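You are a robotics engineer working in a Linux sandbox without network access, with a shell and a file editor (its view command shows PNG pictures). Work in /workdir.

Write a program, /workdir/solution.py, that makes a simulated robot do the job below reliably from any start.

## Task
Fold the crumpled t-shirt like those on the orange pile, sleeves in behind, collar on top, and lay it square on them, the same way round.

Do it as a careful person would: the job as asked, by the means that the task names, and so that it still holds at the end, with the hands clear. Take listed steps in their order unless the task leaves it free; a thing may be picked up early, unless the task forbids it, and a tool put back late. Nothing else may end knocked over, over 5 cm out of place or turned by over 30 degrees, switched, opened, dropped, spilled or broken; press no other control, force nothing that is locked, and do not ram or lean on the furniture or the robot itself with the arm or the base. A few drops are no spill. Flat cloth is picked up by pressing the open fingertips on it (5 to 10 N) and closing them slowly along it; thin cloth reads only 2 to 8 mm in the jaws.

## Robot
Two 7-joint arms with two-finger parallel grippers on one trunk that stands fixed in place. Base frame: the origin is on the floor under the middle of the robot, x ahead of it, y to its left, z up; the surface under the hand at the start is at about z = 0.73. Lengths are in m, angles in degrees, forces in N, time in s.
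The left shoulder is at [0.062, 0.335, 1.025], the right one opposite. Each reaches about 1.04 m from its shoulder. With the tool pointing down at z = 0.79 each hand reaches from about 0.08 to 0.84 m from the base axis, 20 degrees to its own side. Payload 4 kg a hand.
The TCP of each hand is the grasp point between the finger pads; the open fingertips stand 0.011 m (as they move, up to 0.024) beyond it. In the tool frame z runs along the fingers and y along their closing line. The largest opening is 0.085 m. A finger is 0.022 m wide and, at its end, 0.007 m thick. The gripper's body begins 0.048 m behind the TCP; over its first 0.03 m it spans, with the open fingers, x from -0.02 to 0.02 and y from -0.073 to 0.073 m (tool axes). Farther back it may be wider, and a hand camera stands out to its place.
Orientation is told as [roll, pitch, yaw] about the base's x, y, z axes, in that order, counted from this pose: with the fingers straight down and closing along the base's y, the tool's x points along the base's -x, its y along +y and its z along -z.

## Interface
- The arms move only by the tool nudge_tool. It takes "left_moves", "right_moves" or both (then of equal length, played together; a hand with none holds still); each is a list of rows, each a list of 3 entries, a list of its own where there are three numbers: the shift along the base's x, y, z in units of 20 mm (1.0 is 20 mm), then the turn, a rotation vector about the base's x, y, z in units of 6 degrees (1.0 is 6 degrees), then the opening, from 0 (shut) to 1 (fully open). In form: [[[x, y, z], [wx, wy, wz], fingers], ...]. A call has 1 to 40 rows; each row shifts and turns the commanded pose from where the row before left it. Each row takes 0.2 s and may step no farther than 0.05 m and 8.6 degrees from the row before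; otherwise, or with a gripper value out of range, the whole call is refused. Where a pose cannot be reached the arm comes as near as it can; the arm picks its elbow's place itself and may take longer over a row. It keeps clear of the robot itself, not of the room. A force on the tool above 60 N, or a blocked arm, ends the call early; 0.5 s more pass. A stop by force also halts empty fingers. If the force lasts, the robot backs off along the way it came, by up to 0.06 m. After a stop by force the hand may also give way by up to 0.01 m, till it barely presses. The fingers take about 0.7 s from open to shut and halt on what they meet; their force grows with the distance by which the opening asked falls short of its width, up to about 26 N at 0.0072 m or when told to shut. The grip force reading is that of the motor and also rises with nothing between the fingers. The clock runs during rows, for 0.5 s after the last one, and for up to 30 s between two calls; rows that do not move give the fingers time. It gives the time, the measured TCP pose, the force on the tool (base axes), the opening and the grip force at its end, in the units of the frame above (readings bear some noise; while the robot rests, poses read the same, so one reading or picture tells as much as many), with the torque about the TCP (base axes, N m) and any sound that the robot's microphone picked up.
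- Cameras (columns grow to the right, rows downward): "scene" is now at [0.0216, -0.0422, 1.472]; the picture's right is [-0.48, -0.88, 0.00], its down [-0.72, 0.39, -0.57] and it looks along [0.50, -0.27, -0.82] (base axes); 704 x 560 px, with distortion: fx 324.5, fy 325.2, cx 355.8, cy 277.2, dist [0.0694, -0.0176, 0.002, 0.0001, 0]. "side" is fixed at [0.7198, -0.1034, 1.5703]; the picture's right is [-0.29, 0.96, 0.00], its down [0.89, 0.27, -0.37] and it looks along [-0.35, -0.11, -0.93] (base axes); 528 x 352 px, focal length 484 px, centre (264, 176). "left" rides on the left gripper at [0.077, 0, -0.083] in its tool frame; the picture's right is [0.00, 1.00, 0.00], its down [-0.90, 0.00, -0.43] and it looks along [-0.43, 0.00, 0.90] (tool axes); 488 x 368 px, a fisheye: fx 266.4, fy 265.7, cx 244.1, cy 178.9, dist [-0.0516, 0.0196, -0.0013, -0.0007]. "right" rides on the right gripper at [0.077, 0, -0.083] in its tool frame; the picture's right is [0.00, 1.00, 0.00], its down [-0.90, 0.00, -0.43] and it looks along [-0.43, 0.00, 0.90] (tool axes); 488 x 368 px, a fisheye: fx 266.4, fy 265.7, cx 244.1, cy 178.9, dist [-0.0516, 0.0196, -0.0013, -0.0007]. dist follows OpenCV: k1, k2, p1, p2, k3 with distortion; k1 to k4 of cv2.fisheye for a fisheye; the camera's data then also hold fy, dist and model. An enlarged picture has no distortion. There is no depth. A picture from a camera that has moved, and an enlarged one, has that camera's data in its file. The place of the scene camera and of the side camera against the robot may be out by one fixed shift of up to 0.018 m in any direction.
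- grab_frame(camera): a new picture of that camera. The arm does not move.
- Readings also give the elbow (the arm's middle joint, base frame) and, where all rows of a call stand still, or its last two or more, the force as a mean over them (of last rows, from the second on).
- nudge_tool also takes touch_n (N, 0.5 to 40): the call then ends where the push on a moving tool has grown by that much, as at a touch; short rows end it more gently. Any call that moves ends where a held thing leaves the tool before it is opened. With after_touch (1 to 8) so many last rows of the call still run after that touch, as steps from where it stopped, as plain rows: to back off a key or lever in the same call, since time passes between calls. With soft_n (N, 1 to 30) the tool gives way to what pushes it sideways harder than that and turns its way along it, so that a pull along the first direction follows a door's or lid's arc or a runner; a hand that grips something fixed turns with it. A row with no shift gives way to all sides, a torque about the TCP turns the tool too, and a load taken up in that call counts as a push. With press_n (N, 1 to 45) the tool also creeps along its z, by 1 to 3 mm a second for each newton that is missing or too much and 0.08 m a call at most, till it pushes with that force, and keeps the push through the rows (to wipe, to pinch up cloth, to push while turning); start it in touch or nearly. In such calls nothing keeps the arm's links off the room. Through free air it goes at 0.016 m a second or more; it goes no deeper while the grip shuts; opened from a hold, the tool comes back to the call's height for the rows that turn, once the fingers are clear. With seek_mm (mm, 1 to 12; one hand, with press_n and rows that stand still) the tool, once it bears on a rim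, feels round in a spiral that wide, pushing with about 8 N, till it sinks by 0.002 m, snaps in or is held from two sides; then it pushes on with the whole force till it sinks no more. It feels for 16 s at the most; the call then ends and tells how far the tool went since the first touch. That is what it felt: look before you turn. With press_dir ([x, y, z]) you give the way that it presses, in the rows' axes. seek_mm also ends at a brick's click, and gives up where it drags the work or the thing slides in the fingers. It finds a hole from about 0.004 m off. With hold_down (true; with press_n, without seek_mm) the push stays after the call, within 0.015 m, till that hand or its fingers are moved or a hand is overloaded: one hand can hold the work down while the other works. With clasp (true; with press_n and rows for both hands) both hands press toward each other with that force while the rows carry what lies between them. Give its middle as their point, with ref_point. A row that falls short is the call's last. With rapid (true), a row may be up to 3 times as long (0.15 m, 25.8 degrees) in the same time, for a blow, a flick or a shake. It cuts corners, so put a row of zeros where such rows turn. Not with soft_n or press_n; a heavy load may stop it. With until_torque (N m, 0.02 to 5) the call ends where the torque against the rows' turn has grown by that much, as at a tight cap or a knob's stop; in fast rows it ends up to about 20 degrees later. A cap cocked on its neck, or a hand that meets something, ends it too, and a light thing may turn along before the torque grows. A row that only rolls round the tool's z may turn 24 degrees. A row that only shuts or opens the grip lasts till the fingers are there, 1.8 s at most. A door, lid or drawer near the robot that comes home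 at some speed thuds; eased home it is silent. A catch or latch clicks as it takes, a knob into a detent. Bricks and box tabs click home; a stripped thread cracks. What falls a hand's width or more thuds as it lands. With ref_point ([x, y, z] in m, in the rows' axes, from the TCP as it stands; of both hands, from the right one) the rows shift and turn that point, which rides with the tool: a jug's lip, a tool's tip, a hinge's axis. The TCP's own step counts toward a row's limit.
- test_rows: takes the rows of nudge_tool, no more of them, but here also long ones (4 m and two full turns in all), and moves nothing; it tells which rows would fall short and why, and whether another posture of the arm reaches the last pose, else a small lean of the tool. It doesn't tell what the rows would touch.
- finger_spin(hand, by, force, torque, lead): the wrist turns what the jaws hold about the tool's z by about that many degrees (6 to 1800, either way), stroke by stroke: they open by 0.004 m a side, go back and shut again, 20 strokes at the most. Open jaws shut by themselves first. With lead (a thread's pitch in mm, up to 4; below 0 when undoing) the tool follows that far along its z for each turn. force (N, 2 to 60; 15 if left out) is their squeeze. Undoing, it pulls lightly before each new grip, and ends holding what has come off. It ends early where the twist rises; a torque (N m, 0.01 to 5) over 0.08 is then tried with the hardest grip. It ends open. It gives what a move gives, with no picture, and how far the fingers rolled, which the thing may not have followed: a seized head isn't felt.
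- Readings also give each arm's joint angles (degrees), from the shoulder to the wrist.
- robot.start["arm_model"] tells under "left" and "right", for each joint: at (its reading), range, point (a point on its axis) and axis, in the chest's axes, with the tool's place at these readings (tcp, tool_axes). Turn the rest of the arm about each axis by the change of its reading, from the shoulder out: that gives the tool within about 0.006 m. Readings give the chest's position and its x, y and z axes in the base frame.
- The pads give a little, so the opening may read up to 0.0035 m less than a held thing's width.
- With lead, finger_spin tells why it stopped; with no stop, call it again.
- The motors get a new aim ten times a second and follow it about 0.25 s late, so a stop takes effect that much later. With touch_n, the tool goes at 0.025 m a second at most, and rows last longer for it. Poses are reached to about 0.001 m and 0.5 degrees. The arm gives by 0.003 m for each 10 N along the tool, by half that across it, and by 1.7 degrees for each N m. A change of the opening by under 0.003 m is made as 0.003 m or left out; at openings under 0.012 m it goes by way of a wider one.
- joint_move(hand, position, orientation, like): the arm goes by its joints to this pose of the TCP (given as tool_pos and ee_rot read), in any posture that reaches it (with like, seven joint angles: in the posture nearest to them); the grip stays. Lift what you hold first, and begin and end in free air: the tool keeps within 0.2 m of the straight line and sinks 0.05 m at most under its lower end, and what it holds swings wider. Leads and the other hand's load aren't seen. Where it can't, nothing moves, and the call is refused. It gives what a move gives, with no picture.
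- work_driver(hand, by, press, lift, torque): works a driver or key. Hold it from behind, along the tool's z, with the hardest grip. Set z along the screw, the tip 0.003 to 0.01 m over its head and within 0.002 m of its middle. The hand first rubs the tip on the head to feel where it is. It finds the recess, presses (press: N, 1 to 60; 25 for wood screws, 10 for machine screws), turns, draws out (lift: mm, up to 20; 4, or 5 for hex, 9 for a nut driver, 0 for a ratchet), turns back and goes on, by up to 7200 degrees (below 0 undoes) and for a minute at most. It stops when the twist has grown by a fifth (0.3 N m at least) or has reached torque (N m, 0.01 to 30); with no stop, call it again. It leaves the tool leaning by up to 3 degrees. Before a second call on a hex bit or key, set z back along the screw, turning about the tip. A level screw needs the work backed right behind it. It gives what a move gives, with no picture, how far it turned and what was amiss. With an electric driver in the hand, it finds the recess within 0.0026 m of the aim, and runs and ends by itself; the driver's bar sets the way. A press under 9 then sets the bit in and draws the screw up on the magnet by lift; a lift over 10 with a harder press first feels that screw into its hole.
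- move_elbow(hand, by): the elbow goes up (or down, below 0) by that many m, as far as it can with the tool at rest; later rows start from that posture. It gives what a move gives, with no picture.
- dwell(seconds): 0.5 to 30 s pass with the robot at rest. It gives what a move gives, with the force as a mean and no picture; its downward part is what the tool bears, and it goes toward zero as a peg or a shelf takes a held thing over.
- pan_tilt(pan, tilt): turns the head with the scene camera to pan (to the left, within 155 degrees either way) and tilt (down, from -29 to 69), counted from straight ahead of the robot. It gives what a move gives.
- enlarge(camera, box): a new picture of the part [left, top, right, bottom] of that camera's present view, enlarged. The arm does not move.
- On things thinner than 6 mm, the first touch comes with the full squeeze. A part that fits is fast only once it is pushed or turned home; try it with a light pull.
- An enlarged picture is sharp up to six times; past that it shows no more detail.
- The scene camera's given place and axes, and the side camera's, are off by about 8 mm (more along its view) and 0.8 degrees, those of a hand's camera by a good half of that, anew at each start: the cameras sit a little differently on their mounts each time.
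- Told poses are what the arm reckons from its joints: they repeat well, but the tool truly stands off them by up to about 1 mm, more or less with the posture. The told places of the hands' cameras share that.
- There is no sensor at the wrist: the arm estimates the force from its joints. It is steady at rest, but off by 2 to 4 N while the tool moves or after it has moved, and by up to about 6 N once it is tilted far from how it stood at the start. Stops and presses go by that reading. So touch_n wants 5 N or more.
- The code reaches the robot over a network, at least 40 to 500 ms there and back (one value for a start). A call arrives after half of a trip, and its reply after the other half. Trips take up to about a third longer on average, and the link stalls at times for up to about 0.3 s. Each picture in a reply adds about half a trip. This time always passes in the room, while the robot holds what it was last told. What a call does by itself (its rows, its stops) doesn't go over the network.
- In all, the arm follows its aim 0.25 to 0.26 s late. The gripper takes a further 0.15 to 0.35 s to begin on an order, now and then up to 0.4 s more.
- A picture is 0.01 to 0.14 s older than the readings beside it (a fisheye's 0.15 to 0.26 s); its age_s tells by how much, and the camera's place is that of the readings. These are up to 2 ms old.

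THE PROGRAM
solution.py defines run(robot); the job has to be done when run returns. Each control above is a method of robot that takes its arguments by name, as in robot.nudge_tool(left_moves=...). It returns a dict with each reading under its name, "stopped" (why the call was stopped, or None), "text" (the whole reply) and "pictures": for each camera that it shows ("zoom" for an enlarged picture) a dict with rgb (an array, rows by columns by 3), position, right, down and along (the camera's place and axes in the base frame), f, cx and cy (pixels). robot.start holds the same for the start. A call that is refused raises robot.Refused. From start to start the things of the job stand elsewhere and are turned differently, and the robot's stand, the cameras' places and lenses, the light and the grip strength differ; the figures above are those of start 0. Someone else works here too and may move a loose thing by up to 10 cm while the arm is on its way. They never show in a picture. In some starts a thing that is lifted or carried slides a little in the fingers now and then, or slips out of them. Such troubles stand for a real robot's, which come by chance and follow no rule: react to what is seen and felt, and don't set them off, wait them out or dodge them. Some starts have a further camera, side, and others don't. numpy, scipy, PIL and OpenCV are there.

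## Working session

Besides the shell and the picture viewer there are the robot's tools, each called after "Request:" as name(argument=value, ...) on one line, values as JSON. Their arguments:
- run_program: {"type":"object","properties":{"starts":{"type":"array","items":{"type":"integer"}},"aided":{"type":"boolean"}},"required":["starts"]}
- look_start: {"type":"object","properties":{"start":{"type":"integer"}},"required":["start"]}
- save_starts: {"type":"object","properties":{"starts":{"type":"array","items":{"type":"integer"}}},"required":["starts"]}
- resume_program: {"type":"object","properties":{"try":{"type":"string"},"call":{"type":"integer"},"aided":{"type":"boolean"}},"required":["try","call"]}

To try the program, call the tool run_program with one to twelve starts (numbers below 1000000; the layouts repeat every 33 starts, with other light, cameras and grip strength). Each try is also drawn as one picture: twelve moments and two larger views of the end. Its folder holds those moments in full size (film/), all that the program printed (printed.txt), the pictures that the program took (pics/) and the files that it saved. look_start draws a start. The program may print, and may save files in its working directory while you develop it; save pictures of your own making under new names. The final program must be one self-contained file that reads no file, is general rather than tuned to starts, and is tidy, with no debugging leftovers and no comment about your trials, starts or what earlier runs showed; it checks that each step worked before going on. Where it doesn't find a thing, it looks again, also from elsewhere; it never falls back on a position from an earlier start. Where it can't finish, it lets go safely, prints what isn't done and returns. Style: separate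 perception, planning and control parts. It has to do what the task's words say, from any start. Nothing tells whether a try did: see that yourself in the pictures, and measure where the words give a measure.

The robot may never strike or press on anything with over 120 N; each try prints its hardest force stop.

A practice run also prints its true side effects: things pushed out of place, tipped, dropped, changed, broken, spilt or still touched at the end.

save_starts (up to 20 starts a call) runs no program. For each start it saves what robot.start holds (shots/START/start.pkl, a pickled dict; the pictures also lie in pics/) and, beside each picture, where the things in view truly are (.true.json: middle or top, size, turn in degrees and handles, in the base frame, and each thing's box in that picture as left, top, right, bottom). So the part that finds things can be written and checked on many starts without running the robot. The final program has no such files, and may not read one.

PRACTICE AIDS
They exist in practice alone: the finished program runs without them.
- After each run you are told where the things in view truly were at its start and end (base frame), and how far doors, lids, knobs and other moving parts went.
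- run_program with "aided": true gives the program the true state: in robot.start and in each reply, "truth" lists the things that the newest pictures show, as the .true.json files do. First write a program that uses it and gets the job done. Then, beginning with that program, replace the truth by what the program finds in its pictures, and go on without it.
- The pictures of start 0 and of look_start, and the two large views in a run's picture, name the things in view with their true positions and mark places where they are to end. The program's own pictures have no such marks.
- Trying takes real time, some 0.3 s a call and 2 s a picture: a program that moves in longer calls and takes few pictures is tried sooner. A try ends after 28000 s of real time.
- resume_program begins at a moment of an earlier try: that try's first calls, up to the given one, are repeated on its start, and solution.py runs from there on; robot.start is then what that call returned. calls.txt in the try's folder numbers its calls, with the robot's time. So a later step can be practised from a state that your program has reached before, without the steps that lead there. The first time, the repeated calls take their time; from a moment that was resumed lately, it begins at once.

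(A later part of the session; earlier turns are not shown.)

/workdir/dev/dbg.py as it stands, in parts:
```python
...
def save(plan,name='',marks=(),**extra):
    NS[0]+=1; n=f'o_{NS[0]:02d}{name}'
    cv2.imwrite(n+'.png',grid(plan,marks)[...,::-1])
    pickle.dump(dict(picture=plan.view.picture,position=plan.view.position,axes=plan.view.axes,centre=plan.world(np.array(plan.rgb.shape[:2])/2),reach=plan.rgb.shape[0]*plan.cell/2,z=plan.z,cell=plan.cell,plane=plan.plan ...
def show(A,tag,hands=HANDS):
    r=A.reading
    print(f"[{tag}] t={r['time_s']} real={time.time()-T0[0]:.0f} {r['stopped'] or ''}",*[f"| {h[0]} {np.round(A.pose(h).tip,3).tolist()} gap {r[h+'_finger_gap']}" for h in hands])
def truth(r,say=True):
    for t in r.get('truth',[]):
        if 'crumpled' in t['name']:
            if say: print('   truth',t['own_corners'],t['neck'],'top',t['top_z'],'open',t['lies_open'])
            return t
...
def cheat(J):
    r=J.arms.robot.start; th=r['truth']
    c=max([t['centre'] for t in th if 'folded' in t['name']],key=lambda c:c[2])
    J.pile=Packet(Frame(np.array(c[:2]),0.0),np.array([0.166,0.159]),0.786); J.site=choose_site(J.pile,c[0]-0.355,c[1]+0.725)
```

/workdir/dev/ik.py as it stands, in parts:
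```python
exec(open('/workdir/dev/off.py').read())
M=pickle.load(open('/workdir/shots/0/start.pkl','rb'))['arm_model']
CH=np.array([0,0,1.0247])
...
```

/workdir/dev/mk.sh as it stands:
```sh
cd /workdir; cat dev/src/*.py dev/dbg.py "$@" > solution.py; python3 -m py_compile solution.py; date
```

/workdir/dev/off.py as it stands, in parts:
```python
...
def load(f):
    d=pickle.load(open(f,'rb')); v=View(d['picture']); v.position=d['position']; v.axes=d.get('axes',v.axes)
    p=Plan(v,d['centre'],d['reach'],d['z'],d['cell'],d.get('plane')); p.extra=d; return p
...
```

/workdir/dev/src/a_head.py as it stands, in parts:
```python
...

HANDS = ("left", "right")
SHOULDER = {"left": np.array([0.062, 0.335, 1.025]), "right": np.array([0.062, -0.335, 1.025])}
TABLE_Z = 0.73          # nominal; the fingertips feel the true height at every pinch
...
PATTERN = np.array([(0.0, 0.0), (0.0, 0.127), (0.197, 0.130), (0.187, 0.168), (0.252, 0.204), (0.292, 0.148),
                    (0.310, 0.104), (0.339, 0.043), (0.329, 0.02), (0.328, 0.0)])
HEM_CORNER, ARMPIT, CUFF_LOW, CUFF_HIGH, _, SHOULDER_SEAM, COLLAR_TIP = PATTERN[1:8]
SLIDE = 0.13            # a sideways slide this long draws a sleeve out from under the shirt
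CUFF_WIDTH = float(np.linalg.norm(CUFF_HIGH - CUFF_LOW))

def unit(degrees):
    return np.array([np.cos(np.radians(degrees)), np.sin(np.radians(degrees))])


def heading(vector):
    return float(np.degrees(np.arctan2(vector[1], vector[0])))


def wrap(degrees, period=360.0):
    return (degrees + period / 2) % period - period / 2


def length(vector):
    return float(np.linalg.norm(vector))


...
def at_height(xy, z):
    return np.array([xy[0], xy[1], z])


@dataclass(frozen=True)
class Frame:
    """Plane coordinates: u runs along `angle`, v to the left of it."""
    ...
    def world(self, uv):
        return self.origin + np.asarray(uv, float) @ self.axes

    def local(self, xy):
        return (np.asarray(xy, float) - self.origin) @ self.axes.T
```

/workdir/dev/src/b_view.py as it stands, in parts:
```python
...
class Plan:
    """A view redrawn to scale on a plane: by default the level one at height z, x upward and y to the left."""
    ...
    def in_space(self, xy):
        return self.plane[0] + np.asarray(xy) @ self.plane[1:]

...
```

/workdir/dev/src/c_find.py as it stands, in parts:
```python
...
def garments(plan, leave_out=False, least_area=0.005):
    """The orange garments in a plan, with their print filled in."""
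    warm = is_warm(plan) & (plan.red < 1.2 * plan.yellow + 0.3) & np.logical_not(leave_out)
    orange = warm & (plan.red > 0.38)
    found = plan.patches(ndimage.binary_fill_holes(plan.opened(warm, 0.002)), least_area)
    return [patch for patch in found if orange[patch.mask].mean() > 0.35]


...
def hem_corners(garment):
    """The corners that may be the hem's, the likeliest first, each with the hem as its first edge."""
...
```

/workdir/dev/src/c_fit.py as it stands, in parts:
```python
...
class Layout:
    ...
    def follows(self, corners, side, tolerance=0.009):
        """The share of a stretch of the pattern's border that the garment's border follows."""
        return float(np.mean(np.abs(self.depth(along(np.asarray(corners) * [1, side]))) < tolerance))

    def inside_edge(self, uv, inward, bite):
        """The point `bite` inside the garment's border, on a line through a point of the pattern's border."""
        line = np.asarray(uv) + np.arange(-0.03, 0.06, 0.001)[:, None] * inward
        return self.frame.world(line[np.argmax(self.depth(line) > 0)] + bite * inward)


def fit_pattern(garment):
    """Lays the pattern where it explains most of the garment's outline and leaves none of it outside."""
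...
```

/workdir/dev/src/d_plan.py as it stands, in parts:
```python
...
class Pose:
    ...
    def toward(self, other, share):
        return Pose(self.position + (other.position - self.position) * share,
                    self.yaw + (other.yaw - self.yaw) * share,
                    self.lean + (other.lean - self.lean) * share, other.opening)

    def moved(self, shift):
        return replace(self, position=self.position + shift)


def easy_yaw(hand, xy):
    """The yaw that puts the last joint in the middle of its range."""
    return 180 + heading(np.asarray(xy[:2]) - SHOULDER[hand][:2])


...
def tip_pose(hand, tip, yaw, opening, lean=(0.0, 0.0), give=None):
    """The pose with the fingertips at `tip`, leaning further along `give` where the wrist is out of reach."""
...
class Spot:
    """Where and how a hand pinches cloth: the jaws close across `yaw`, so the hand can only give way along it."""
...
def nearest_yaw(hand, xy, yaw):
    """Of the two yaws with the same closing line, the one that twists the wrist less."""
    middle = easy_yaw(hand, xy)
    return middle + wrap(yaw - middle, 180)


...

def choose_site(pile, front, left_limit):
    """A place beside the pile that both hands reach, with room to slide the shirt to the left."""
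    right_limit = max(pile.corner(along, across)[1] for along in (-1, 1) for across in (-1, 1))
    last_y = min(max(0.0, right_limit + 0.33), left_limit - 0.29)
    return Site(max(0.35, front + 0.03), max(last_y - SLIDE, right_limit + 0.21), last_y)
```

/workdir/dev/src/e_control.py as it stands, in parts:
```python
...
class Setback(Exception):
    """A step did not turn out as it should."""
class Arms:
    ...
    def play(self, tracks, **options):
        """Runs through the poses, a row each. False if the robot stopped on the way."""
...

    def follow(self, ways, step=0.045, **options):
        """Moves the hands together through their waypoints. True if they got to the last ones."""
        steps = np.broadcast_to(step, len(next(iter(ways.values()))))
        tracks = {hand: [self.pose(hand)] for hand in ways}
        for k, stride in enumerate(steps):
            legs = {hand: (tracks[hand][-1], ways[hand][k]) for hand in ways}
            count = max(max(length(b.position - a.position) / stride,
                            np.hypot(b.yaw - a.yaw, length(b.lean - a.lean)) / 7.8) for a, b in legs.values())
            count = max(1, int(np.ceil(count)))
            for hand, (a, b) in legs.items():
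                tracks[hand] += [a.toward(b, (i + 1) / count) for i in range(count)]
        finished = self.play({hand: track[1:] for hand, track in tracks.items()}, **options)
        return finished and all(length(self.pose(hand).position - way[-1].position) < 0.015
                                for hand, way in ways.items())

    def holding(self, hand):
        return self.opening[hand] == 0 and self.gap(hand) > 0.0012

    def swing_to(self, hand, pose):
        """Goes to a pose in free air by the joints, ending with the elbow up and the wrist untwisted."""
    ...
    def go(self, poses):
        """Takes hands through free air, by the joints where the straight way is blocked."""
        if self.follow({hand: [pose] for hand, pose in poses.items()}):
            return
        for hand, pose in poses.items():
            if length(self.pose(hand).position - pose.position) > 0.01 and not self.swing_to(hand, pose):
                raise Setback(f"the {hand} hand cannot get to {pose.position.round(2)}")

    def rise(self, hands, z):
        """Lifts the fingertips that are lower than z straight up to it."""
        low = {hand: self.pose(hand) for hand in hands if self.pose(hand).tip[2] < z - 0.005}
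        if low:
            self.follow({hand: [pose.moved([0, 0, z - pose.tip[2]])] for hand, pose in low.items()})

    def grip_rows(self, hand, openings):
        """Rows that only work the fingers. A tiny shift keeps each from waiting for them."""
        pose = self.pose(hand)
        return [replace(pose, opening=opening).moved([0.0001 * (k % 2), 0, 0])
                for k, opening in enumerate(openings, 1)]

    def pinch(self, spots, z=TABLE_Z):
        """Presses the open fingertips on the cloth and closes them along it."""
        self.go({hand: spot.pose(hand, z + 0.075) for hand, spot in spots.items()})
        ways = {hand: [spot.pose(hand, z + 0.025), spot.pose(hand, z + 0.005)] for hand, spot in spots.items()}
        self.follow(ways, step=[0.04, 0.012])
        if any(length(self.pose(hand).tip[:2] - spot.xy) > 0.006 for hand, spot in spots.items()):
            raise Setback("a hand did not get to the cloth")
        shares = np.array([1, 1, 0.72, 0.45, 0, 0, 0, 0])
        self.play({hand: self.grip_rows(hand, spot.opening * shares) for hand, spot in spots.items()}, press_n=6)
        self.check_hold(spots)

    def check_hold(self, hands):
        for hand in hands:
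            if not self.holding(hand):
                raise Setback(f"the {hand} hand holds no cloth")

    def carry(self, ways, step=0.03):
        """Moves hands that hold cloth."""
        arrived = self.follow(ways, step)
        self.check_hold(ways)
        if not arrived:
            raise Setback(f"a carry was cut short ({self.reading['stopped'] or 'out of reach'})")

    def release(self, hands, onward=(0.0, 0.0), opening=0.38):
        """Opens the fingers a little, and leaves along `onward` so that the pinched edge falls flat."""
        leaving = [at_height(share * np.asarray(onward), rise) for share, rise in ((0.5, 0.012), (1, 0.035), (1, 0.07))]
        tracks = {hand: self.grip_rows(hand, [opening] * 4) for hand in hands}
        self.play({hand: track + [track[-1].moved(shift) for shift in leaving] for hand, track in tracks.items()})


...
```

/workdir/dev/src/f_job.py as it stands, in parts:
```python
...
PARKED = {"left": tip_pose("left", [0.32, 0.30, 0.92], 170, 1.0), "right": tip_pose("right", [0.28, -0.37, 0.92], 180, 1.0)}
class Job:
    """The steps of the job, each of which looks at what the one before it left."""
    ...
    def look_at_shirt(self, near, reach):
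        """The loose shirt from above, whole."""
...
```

View /workdir/dev/v/a.png

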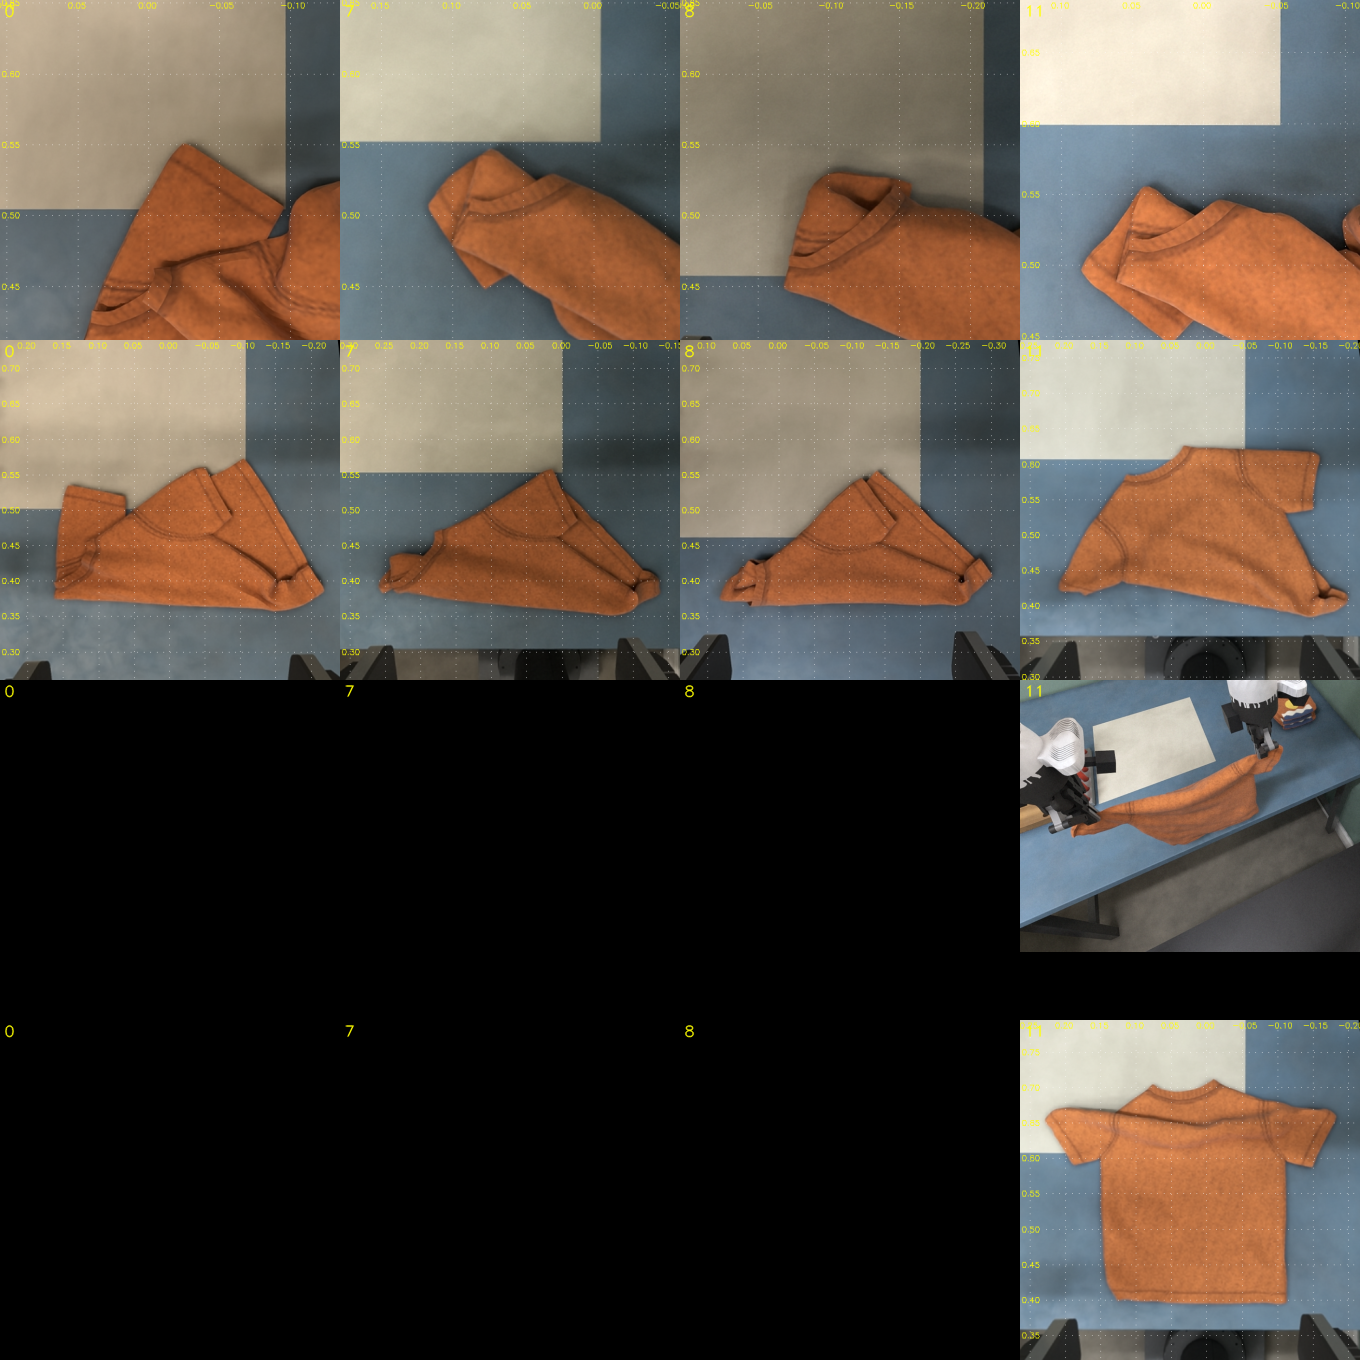

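```bash
cd /workdir
python3 - <<'E'
import pickle
M=pickle.load(open('shots/0/start.pkl','rb'))['arm_model']; print(M['left']['range'],M['right']['range'])

s=open('dev/src/a_head.py').read()
s=s.replace('HANDS = ("left", "right")\n','SIDE = {"left": 1, "right": -1}\nHANDS = tuple(SIDE)\n')
s=s.replace('SLIDE = 0.13            # a sideways slide this long draws a sleeve out from under the shirt\n','')
open('dev/src/a_head.py','w').write(s)

s=open('dev/src/c_fit.py').read()
s+='''

def lowest_tip(plan):
    """In an upright plan of a hanging garment: its lowest tip, and the middle of the cloth just above that."""
    found = garments(plan, least_area=0.002)
    if not found:
        return None
    points = max(found, key=lambda patch: patch.points[:, 0].max() + patch.area).points
    above = points[:, 0] - points[:, 0].min()
    return plan.in_space([points[above < 0.012].mean(0), points[above < 0.07].mean(0)])


def crossing(rays):
    """The point nearest to some rays, each given by two points."""
    ways = [(b - a) / length(b - a) for a, b in rays]
    across = [np.eye(3) - np.outer(way, way) for way in ways]
    return np.linalg.solve(sum(across), sum(matrix @ a for matrix, (a, _) in zip(across, rays)))
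'''
open('dev/src/c_fit.py','w').write(s)

s=open('dev/src/d_plan.py').read()
a=s.index('@dataclass(frozen=True)\nclass Site')
s=s[:a]+'''def choose_site(pile, front, left_limit):
    """Where the hem's middle is to lie: on free table beside the pile, as near to the robot's middle as may be."""
    right_limit = max(pile.corner(along, across)[1] for along in (-1, 1) for across in (-1, 1))
    return Frame(np.array([max(0.35, front + 0.03), min(max(0.0, right_limit + 0.28), left_limit - 0.29)]), 0.0)


def turned(point, axis, degrees):
    """A point turned about the plumb line through `axis`."""
    return axis + Rotation.from_euler("z", degrees, degrees=True).apply(point - axis)


def pair(middle, z, angle, span, yaws, leans):
    """Both hands holding cloth, `span` apart on a line across `angle`, their fingers leaning toward each other."""
    across = unit(angle + 90)
    return {hand: tip_pose(hand, at_height(middle + side * span / 2 * across, z), yaws[hand] + angle, 0.0,
                           -side * leans[hand] * across) for hand, side in SIDE.items()}


def laying(start, end, depth, z_end):
    """(place, height) stations that lay down cloth which hangs `depth` deep, drawing it from `start` to `end`."""
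    return [(start + (end - start) * share, z_end + (TABLE_Z + depth - z_end) * height)
            for share, height in ((0.0, 1.1), (0.1, 0.93), (0.38, 0.62), (0.68, 0.27), (0.9, 0.06), (1.0, 0.0))]


def folding(spots, ends, z_end):
    """The arcs that carry pinched cloth over to `ends`, a little slack so that what lies flat stays put."""
    steps = []
    for turn in np.linspace(0, np.pi, 8)[1:]:
        steps.append({})
        for hand, spot in spots.items():
            chord = ends[hand] - spot.xy
            z = TABLE_Z + 0.004 + (z_end - TABLE_Z - 0.004) * turn / np.pi + 0.35 * length(chord) * np.sin(turn)
            steps[-1][hand] = tip_pose(hand, at_height(spot.xy + chord * (1 - np.cos(turn)) / 2, z),
                                       spot.yaw, 0.0, spot.lean)
    return steps
'''
open('dev/src/d_plan.py','w').write(s)

s=open('dev/src/e_control.py').read()
a=s.index('    def follow('); b=s.index('    def holding(')
s=s[:a]+'''    def follow(self, steps, stride=0.045):
        """Moves hands together through steps that give a pose for each. True if they got to the last one."""
        tracks = {hand: [self.pose(hand)] for hand in steps[0]}
        for step, row in zip(steps, np.broadcast_to(stride, len(steps))):
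            legs = {hand: (tracks[hand][-1], step[hand]) for hand in tracks}
            count = max(max(length(b.position - a.position) / row,
                            np.hypot(b.yaw - a.yaw, length(b.lean - a.lean)) / 7.8) for a, b in legs.values())
            count = max(1, int(np.ceil(count)))
            for hand, (a, b) in legs.items():
                tracks[hand] += [a.toward(b, (i + 1) / count) for i in range(count)]
        finished = self.play({hand: track[1:] for hand, track in tracks.items()})
        return finished and all(length(self.pose(hand).position - pose.position) < 0.015
                                for hand, pose in steps[-1].items())

'''+s[b:]
s=s.replace("if self.follow({hand: [pose] for hand, pose in poses.items()}):","if self.follow([poses]):")
s=s.replace("self.follow({hand: [pose.moved([0, 0, z - pose.tip[2]])] for hand, pose in low.items()})","self.follow([{hand: pose.moved([0, 0, z - pose.tip[2]]) for hand, pose in low.items()}])")
s=s.replace('''        ways = {hand: [spot.pose(hand, z + 0.025), spot.pose(hand, z + 0.005)] for hand, spot in spots.items()}
        self.follow(ways, step=[0.04, 0.012])
''','''        self.follow([{hand: spot.pose(hand, z + gap) for hand, spot in spots.items()} for gap in (0.025, 0.005)],
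                    stride=[0.04, 0.012])
''')
s=s.replace('''    def carry(self, ways, step=0.03):
        """Moves hands that hold cloth."""
        arrived = self.follow(ways, step)
        self.check_hold(ways)
''','''    def grasp(self, hand, pose):
        """Closes the fingers on cloth that hangs free."""
        self.follow([{hand: pose.moved(-0.06 * pose.fingers)}, {hand: pose}], stride=[0.04, 0.02])
        self.play({hand: self.grip_rows(hand, [0.6, 0.3, 0, 0, 0, 0, 0])})
        self.check_hold([hand])

    def carry(self, steps, stride=0.04):
        """Moves hands that hold cloth."""
        arrived = self.follow(steps, stride)
        self.check_hold(steps[0])
''')
open('dev/src/e_control.py','w').write(s)

s=open('dev/src/f_job.py').read()
s+='''
    def look_down(self, uv, reach):
        """Clears the left hand away and looks at a place of the site."""
        self.arms.rise(HANDS, TABLE_Z + 0.13)
        self.arms.go({"left": PARKED["left"]})
        return self.look_at_shirt(self.site.world(uv), reach)

    def hang_up(self, spot):
        """Lifts the shirt clear of the table by one spot, and brings the left hand's camera level with its end."""
        self.arms.pinch({"right": spot})
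        hook = at_height(self.site.world((0.1, -0.14)), TABLE_Z + 0.55)
        yaw = easy_yaw("right", hook) + 45
        self.arms.carry([{"right": tip_pose("right", at_height(spot.xy, TABLE_Z + 0.12), spot.yaw, 0.0)},
                         {"right": tip_pose("right", at_height((spot.xy + hook[:2]) / 2, TABLE_Z + 0.36), yaw, 0.0)},
                         {"right": tip_pose("right", hook, yaw, 0.0)}], stride=0.045)
        self.arms.follow([{"left": tip_pose("left", hook + [-0.05, 0.32, -0.33], 230, 1.0, (0, -25))}])
        self.arms.go({"left": tip_pose("left", hook + [0, 0.19, -0.385], 270, 1.0, (0, -65))})
        return hook, yaw

    def sight_lowest(self, hook, yaw):
        """Turns the hanging shirt. The rays to its lowest tip and to the cloth above that, turned back to yaw 0."""
        self.arms.carry([{"right": tip_pose("right", hook, yaw, 0.0)}])
        view = self.eyes.view("left")
        upright = [[0, hook[1], 0], [0, 0, 1], [1, 0, 0]]
        seen = lowest_tip(Plan(view, (TABLE_Z + 0.29, hook[0]), 0.2, cell=0.0015, plane=upright))
        if seen is None:
            raise Setback("no shirt hangs from the right hand")
        return [turned(np.array([view.position, point]), hook, -yaw) for point in seen]

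    def take_lowest(self, hook, yaw):
        """Turns the shirt's lowest tip toward the left hand and takes it. Gives the length between the hands."""
        sights = [self.sight_lowest(hook, yaw), self.sight_lowest(hook, yaw - 90)]
        tip, bulk = (crossing(rays) for rays in zip(*sights))
        middle = easy_yaw("right", hook)
        yaw = middle + np.clip(wrap(90 - heading(tip - bulk) - middle), -135, 135)
        eye, seen = self.sight_lowest(hook, yaw)[0]
        tip = eye + (seen - eye) * ((tip - eye) @ (seen - eye)) / length(seen - eye) ** 2
        place = turned(tip, hook, yaw) + [0, -0.015, 0.008]
        self.arms.grasp("left", tip_pose("left", place, 270, 1.0, (0, -65)))
        return length(self.arms.pose("left").position - hook)

    def spread_diagonal(self, spot):
        """Hangs the shirt by one spot, takes its far end too, and lays it out between them."""
        hook, yaw = self.hang_up(spot)
        span = self.take_lowest(hook, yaw)
        yaws, leans = {"left": 270, "right": 200}, {"left": 25, "right": 0}
        left, right = (self.arms.pose(hand).tip for hand in HANDS)
        halfway = {"left": tip_pose("left", left + [0.05, 0.13, 0.09], 270, 0.0, (0, -45)),
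                   "right": tip_pose("right", right + [0.05, -0.03, -0.1], (self.arms.pose("right").yaw + 200) / 2, 0.0)}
        stations = laying(self.site.world((0.34, 0)), self.site.world((0.05, 0)), 0.27, TABLE_Z + 0.012)
        self.arms.carry([halfway] + [pair(place, z, 0, span, yaws, leans) for place, z in stations], stride=0.045)
        self.arms.release(HANDS, (-0.02, 0))
        return self.look_down((0.16, 0), 0.24)

    def spread_by_shoulders(self, layout, width=0.13):
        """Lifts the shirt by both shoulders, lets it hang open and draws it out on the site, collar last."""
        top = np.interp(width, PATTERN[7:3:-1, 1], PATTERN[7:3:-1, 0])
        angle, depth = layout.frame.angle, top - 0.018
        places = {hand: layout.inside_edge((top, side * width), np.array([-1.0, 0]), 0.018)
                  for hand, side in SIDE.items()}
        self.arms.pinch({hand: Spot(places[hand], 90 + angle) for hand in HANDS})
        middle, span = (places["left"] + places["right"]) / 2, length(places["left"] - places["right"])
        yaws, leans = dict.fromkeys(HANDS, 90), dict.fromkeys(HANDS, 0)
        stations = laying(self.site.world((-0.04, 0)), self.site.world((depth, 0)), depth, TABLE_Z + 0.012)
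        self.arms.carry([pair(middle, TABLE_Z + 0.07, angle, span, yaws, leans),
                         pair((middle + stations[0][0]) / 2, TABLE_Z + 0.24, angle / 2, span, yaws, leans)]
                        + [pair(place, z, 0, span, yaws, leans) for place, z in stations])
        self.arms.release(HANDS, (0.03, 0))
        return self.look_down((0.17, 0), 0.24)

    def fold_side(self, layout, hand, z_end, crease=0.08, overshoot=0.012):
        """Folds a side and its sleeve onto the back: `hand` takes the cuff, the other one the hem's corner."""
        side, frame = SIDE[hand], layout.frame
        other = HANDS[1 - HANDS.index(hand)]
        inward, forward = np.array([0.0, -side]), unit(frame.angle)
        cuff = layout.inside_edge((0.4 * CUFF_LOW + 0.6 * CUFF_HIGH) * [1, side], inward, 0.018)
        hem = frame.local(layout.inside_edge((0, side * 0.09), np.array([1.0, 0]), 0.016))[0]
        corner = layout.inside_edge((hem, side * HEM_CORNER[1]), inward, 0.014)
        spots = {hand: Spot(cuff, 180 + frame.angle), other: Spot(corner, 180 + frame.angle, 12 * forward)}
        ends = {name: frame.world(frame.local(spot.xy) * [1, -1] + [0, side * (2 * crease - overshoot)])
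                for name, spot in spots.items()}
        self.arms.pinch(spots)
        self.arms.carry(folding(spots, ends, z_end), stride=0.03)
        self.arms.release(HANDS, 0.025 * inward @ frame.axes)
'''
open('dev/src/f_job.py','w').write(s)
s=open('dev/dbg.py').read()
s+='''
_lt=lowest_tip
def lowest_tip(plan):
    r=_lt(plan); save(plan,'hang',[] if r is None else [p[[2,0]] for p in r]); return r
'''
open('dev/dbg.py','w').write(s)
E
cat > dev/e3.py <<'E'
def run(robot):
    J=Job(robot); A,Y=J.arms,J.eyes; cheat(J); S=J.site
    for hand in HANDS: A.swing_to(hand, PARKED[hand])
    shirt=J.look_at_shirt(np.array(truth(robot.start,False)['centre'][:2]),0.15)
    m,c=hem_corners(shirt)[0]
    xy=c.point+0.02*c.edges[1]+0.013*c.edges[0]
    _g=A.grasp
    def g(h,p):
        t=truth(robot.grab_frame(camera='left'),False); print('aim-cuff',(p.tip-t['own_corners'][2]).round(3)); _g(h,p); show(A,'grasp',['left']); side(A,p.tip,0.12)
    A.grasp=g
    L=fit_pattern(J.spread_diagonal(Spot(xy,nearest_yaw('right',xy,heading(c.edges[0])))))
    f=[round(L.follows(PATTERN[5:],s,0.015),2) for s in (1,-1)]; V={0.56:0.11,0.61:0.125,0.66:0.14,0.71:0.125}[round(J.pile.frame.origin[0],2)]; print(f,V)
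    if min(f)<0.8: return
    L=fit_pattern(J.spread_by_shoulders(L,V)); show(A,'flat',[])
    J.fold_side(L,'right',0.742); A.rise(HANDS,0.85)
    J.fold_side(L,'left',0.748); show(A,'sides',[])
    J.look_down((0.17,0),0.2)
E
sh dev/mk.sh dev/e3.py
```

```text
[[-175.0, 175.0], [-126.0, 126.0], [-175.0, 175.0], [2.0, 145.0], [-175.0, 175.0], [-117.0, 117.0], [-175.0, 175.0]] [[-175.0, 175.0], [-126.0, 126.0], [-175.0, 175.0], [2.0, 145.0], [-175.0, 175.0], [-117.0, 117.0], [-175.0, 175.0]]
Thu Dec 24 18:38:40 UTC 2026
```

Request:
run_program(starts=[0,8,26,7], aided=true)

```text
start 0: the program ran to its end; ended at 73 s after 29 calls; force stops 0; side effects: none; picture: runs/028_start0/film.png
truly, at the start (base frame, m): crumpled t-shirt middle [0.604, -0.153, 0.75], its own corners (two of the hem, then the upper outer ends) [[0.652, -0.257, 0.732], [0.564, -0.174, 0.731], [0.611, -0.087, 0.731], [0.682, -0.17, 0.737]], the middle of its top edge [0.62, -0.197, 0.742], 27% lying open; folded orange t-shirt middle [0.61, -0.436, 0.78], turned -90.0 degrees; folded orange t-shirt middle [0.615, -0.432, 0.76], turned -89.0 degrees; red peg middle [0.52, 0.287, 0.774], turned -90.0 degrees; red peg middle [0.56, 0.287, 0.774], turned -90.0 degrees; folded orange t-shirt middle [0.608, -0.44, 0.74], turned -91.0 degrees; red peg middle [0.6, 0.287, 0.774], turned -90.0 degrees; red peg middle [0.64, 0.287, 0.774], turned -90.0 degrees; red peg middle [0.68, 0.287, 0.774], turned -90.0 degrees; red peg middle [0.72, 0.287, 0.774], turned -90.0 degrees
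truly, at the end (base frame, m): crumpled t-shirt middle [0.426, 0.015, 0.738], its own corners (two of the hem, then the upper outer ends) [[0.403, -0.205, 0.736], [0.49, -0.014, 0.731], [0.402, 0.205, 0.732], [0.575, -0.022, 0.739]], the middle of its top edge [0.432, 0.139, 0.746], 53% lying open; red peg middle [0.52, 0.287, 0.774], turned -90.0 degrees; red peg middle [0.56, 0.287, 0.774], turned -90.0 degrees; red peg middle [0.6, 0.287, 0.774], turned -90.0 degrees; red peg middle [0.64, 0.287, 0.774], turned -90.0 degrees; red peg middle [0.68, 0.287, 0.774], turned -90.0 degrees; red peg middle [0.72, 0.287, 0.774], turned -90.0 degrees
aim-cuff [-0.011 -0.016  0.019]
[grasp] t=56.0 real=239  | l [0.43, -0.121, 0.903] gap 0.0023
[0.24, 0.9] 0.125

start 8: the program crashed; ended at 115 s after 47 calls; force stops 1, the hardest at 68 N; side effects: none; picture: runs/028_start8/film.png
truly, at the start (base frame, m): crumpled t-shirt middle [0.571, -0.248, 0.75], its own corners (two of the hem, then the upper outer ends) [[0.612, -0.355, 0.732], [0.529, -0.265, 0.731], [0.583, -0.182, 0.731], [0.647, -0.27, 0.737]], the middle of its top edge [0.584, -0.293, 0.742], 26% lying open; folded orange t-shirt middle [0.56, -0.536, 0.78], turned -90.0 degrees; folded orange t-shirt middle [0.565, -0.532, 0.76], turned -89.0 degrees; folded orange t-shirt middle [0.558, -0.54, 0.74], turned -91.0 degrees; red peg middle [0.55, 0.187, 0.774], turned -90.0 degrees; red peg middle [0.51, 0.187, 0.774], turned -90.0 degrees; red peg middle [0.59, 0.187, 0.774], turned -90.0 degrees; red peg middle [0.47, 0.187, 0.774], turned -90.0 degrees; red peg middle [0.63, 0.187, 0.774], turned -90.0 degrees; red peg middle [0.67, 0.187, 0.774], turned -90.0 degrees
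truly, at the end (base frame, m): crumpled t-shirt middle [0.524, -0.088, 0.737], its own corners (two of the hem, then the upper outer ends) [[0.361, -0.134, 0.753], [0.347, -0.022, 0.74], [0.598, 0.093, 0.733], [0.598, -0.104, 0.751]], the middle of its top edge [0.675, -0.107, 0.732], 66% lying open; red peg middle [0.47, 0.187, 0.774], turned -90.0 degrees; red peg middle [0.51, 0.187, 0.774], turned -90.0 degrees; red peg middle [0.55, 0.187, 0.774], turned -90.0 degrees; red peg middle [0.59, 0.187, 0.774], turned -90.0 degrees; red peg middle [0.63, 0.187, 0.774], turned -90.0 degrees; red peg middle [0.67, 0.187, 0.774], turned -90.0 degrees
aim-cuff [ 0.002 -0.034  0.017]
[grasp] t=51.0 real=236  | l [0.448, -0.198, 0.915] gap 0.0026
[1.0, 1.0] 0.11
[flat] t=93.3 real=446 
   swing left [0.58 0.08 0.83] False
Traceback (most recent call last):
  File "solution.py", line 937, in run
    J.fold_side(L,'left',0.748); show(A,'sides',[])
    ~~~~~~~~~~~^^^^^^^^^^^^^^^^
  File "solution.py", line 867, in fold_side
    self.arms.pinch(spots)
    ~~~~~~~~~~~~~~~^^^^^^^
  File "solution.py", line 641, in pinch
    self.go({hand: spot.pose(hand, z + 0.075) for hand, spot in spots.items()})
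    ~~~~~~~^^^^^^^^^^^^^^^^^^^^^^^^^^^^^^^^^^^^^^^^^^^^^^^^^^^^^^^^^^^^^^^^^^^^
  File "solution.py", line 625, in go
    raise Setback(f"the {hand} hand cannot get to {pose.position.round(2)}")
<run_path>.Setback: the left hand cannot get to [0.58 0.08 0.83]

start 26: the program ran to its end; ended at 84 s after 29 calls; force stops 0; side effects: none; picture: runs/028_start26/film.png
truly, at the start (base frame, m): crumpled t-shirt middle [0.704, -0.288, 0.75], its own corners (two of the hem, then the upper outer ends) [[0.786, -0.369, 0.732], [0.674, -0.322, 0.731], [0.688, -0.224, 0.731], [0.783, -0.277, 0.737]], the middle of its top edge [0.735, -0.324, 0.742], 26% lying open; folded orange t-shirt middle [0.71, -0.536, 0.78], turned -90.0 degrees; folded orange t-shirt middle [0.716, -0.531, 0.76], turned -89.0 degrees; folded orange t-shirt middle [0.708, -0.54, 0.74], turned -91.0 degrees; red peg middle [0.62, 0.187, 0.774], turned -90.0 degrees; red peg middle [0.66, 0.187, 0.774], turned -90.0 degrees; red peg middle [0.7, 0.187, 0.774], turned -90.0 degrees
truly, at the end (base frame, m): crumpled t-shirt middle [0.499, -0.125, 0.739], its own corners (two of the hem, then the upper outer ends) [[0.378, -0.251, 0.754], [0.466, -0.091, 0.746], [0.452, 0.075, 0.733], [0.609, -0.257, 0.733]], the middle of its top edge [0.616, -0.041, 0.732], 62% lying open; red peg middle [0.62, 0.187, 0.774], turned -90.0 degrees; red peg middle [0.66, 0.187, 0.774], turned -90.0 degrees; red peg middle [0.7, 0.187, 0.774], turned -90.0 degrees
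aim-cuff [-0.016  0.003  0.02 ]
[grasp] t=64.7 real=357  | l [0.548, -0.266, 0.924] gap 0.0017
[0.49, 1.0] 0.125

start 7: the program ran to its end; ended at 157 s after 57 calls; force stops 0; side effects: none; picture: runs/028_start7/film.png
truly, at the start (base frame, m): crumpled t-shirt middle [0.587, -0.076, 0.75], its own corners (two of the hem, then the upper outer ends) [[0.683, -0.138, 0.732], [0.563, -0.114, 0.731], [0.559, -0.015, 0.731], [0.662, -0.049, 0.737]], the middle of its top edge [0.624, -0.104, 0.742], 27% lying open; folded orange t-shirt middle [0.66, -0.336, 0.78], turned -90.0 degrees; folded orange t-shirt middle [0.665, -0.332, 0.76], turned -89.0 degrees; folded orange t-shirt middle [0.658, -0.34, 0.74], turned -91.0 degrees; red peg middle [0.57, 0.387, 0.774], turned -90.0 degrees; red peg middle [0.61, 0.387, 0.774], turned -90.0 degrees; red peg middle [0.65, 0.387, 0.774], turned -90.0 degrees; red peg middle [0.69, 0.387, 0.774], turned -90.0 degrees
truly, at the end (base frame, m): crumpled t-shirt middle [0.532, 0.021, 0.738], its own corners (two of the hem, then the upper outer ends) [[0.356, 0.013, 0.746], [0.366, 0.052, 0.751], [0.606, -0.022, 0.762], [0.615, 0.031, 0.743]], the middle of its top edge [0.689, 0.022, 0.732], 45% lying open; red peg middle [0.57, 0.387, 0.774], turned -90.0 degrees; red peg middle [0.61, 0.387, 0.774], turned -90.0 degrees; red peg middle [0.65, 0.387, 0.774], turned -90.0 degrees; red peg middle [0.69, 0.387, 0.774], turned -90.0 degrees
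aim-cuff [ 0.01  -0.035  0.022]
[grasp] t=55.7 real=236  | l [0.474, -0.06, 0.928] gap 0.0024
[1.0, 1.0] 0.14
[flat] t=104.6 real=484 
   swing left [0.58 0.2  0.83] True
   swing right [0.37 0.11 0.83] True
[sides] t=149.0 real=683
```

```bash
cd /workdir && ls && ls dev dev/src runs | head -120 && wc -l dev/src/*.py
```

```text
__pycache__
dev
pics
runs
shots
solution.py
start0
dev:
cam.py
dbg.py
e1.py
e2.py
e3.py
ik.py
last.py
lib0.py
mk.sh
off.py
rows.py
sheet.py
show.py
src
v
x1.py

dev/src:
a_head.py
b_view.py
c_find.py
c_fit.py
d_plan.py
e_control.py
f_job.py

runs:
002_start1
004_start0
005_start0
006_start0
007_start0
008_start0
009_start0
010_start0
011_start0
012_start0
013_start24
013_start26
013_start32
013_start7
014_start0
015_start0
016_start0
017_start0
018_start0
019_start0
020_start0
021_start0
022_start0
023_start0
023_start1
023_start11
023_start24
023_start26
023_start8
024_start0
024_start1
024_start11
024_start24
024_start26
024_start8
025_start0
025_start1
025_start11
025_start24
025_start26
025_start8
026_start0
026_start11
026_start7
026_start8
027_start0
027_start11
027_start7
027_start8
028_start0
028_start26
028_start7
028_start8
   66 dev/src/a_head.py
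  122 dev/src/b_view.py
  150 dev/src/c_find.py
   80 dev/src/c_fit.py
  125 dev/src/d_plan.py
  159 dev/src/e_control.py
  167 dev/src/f_job.py
  869 total
```

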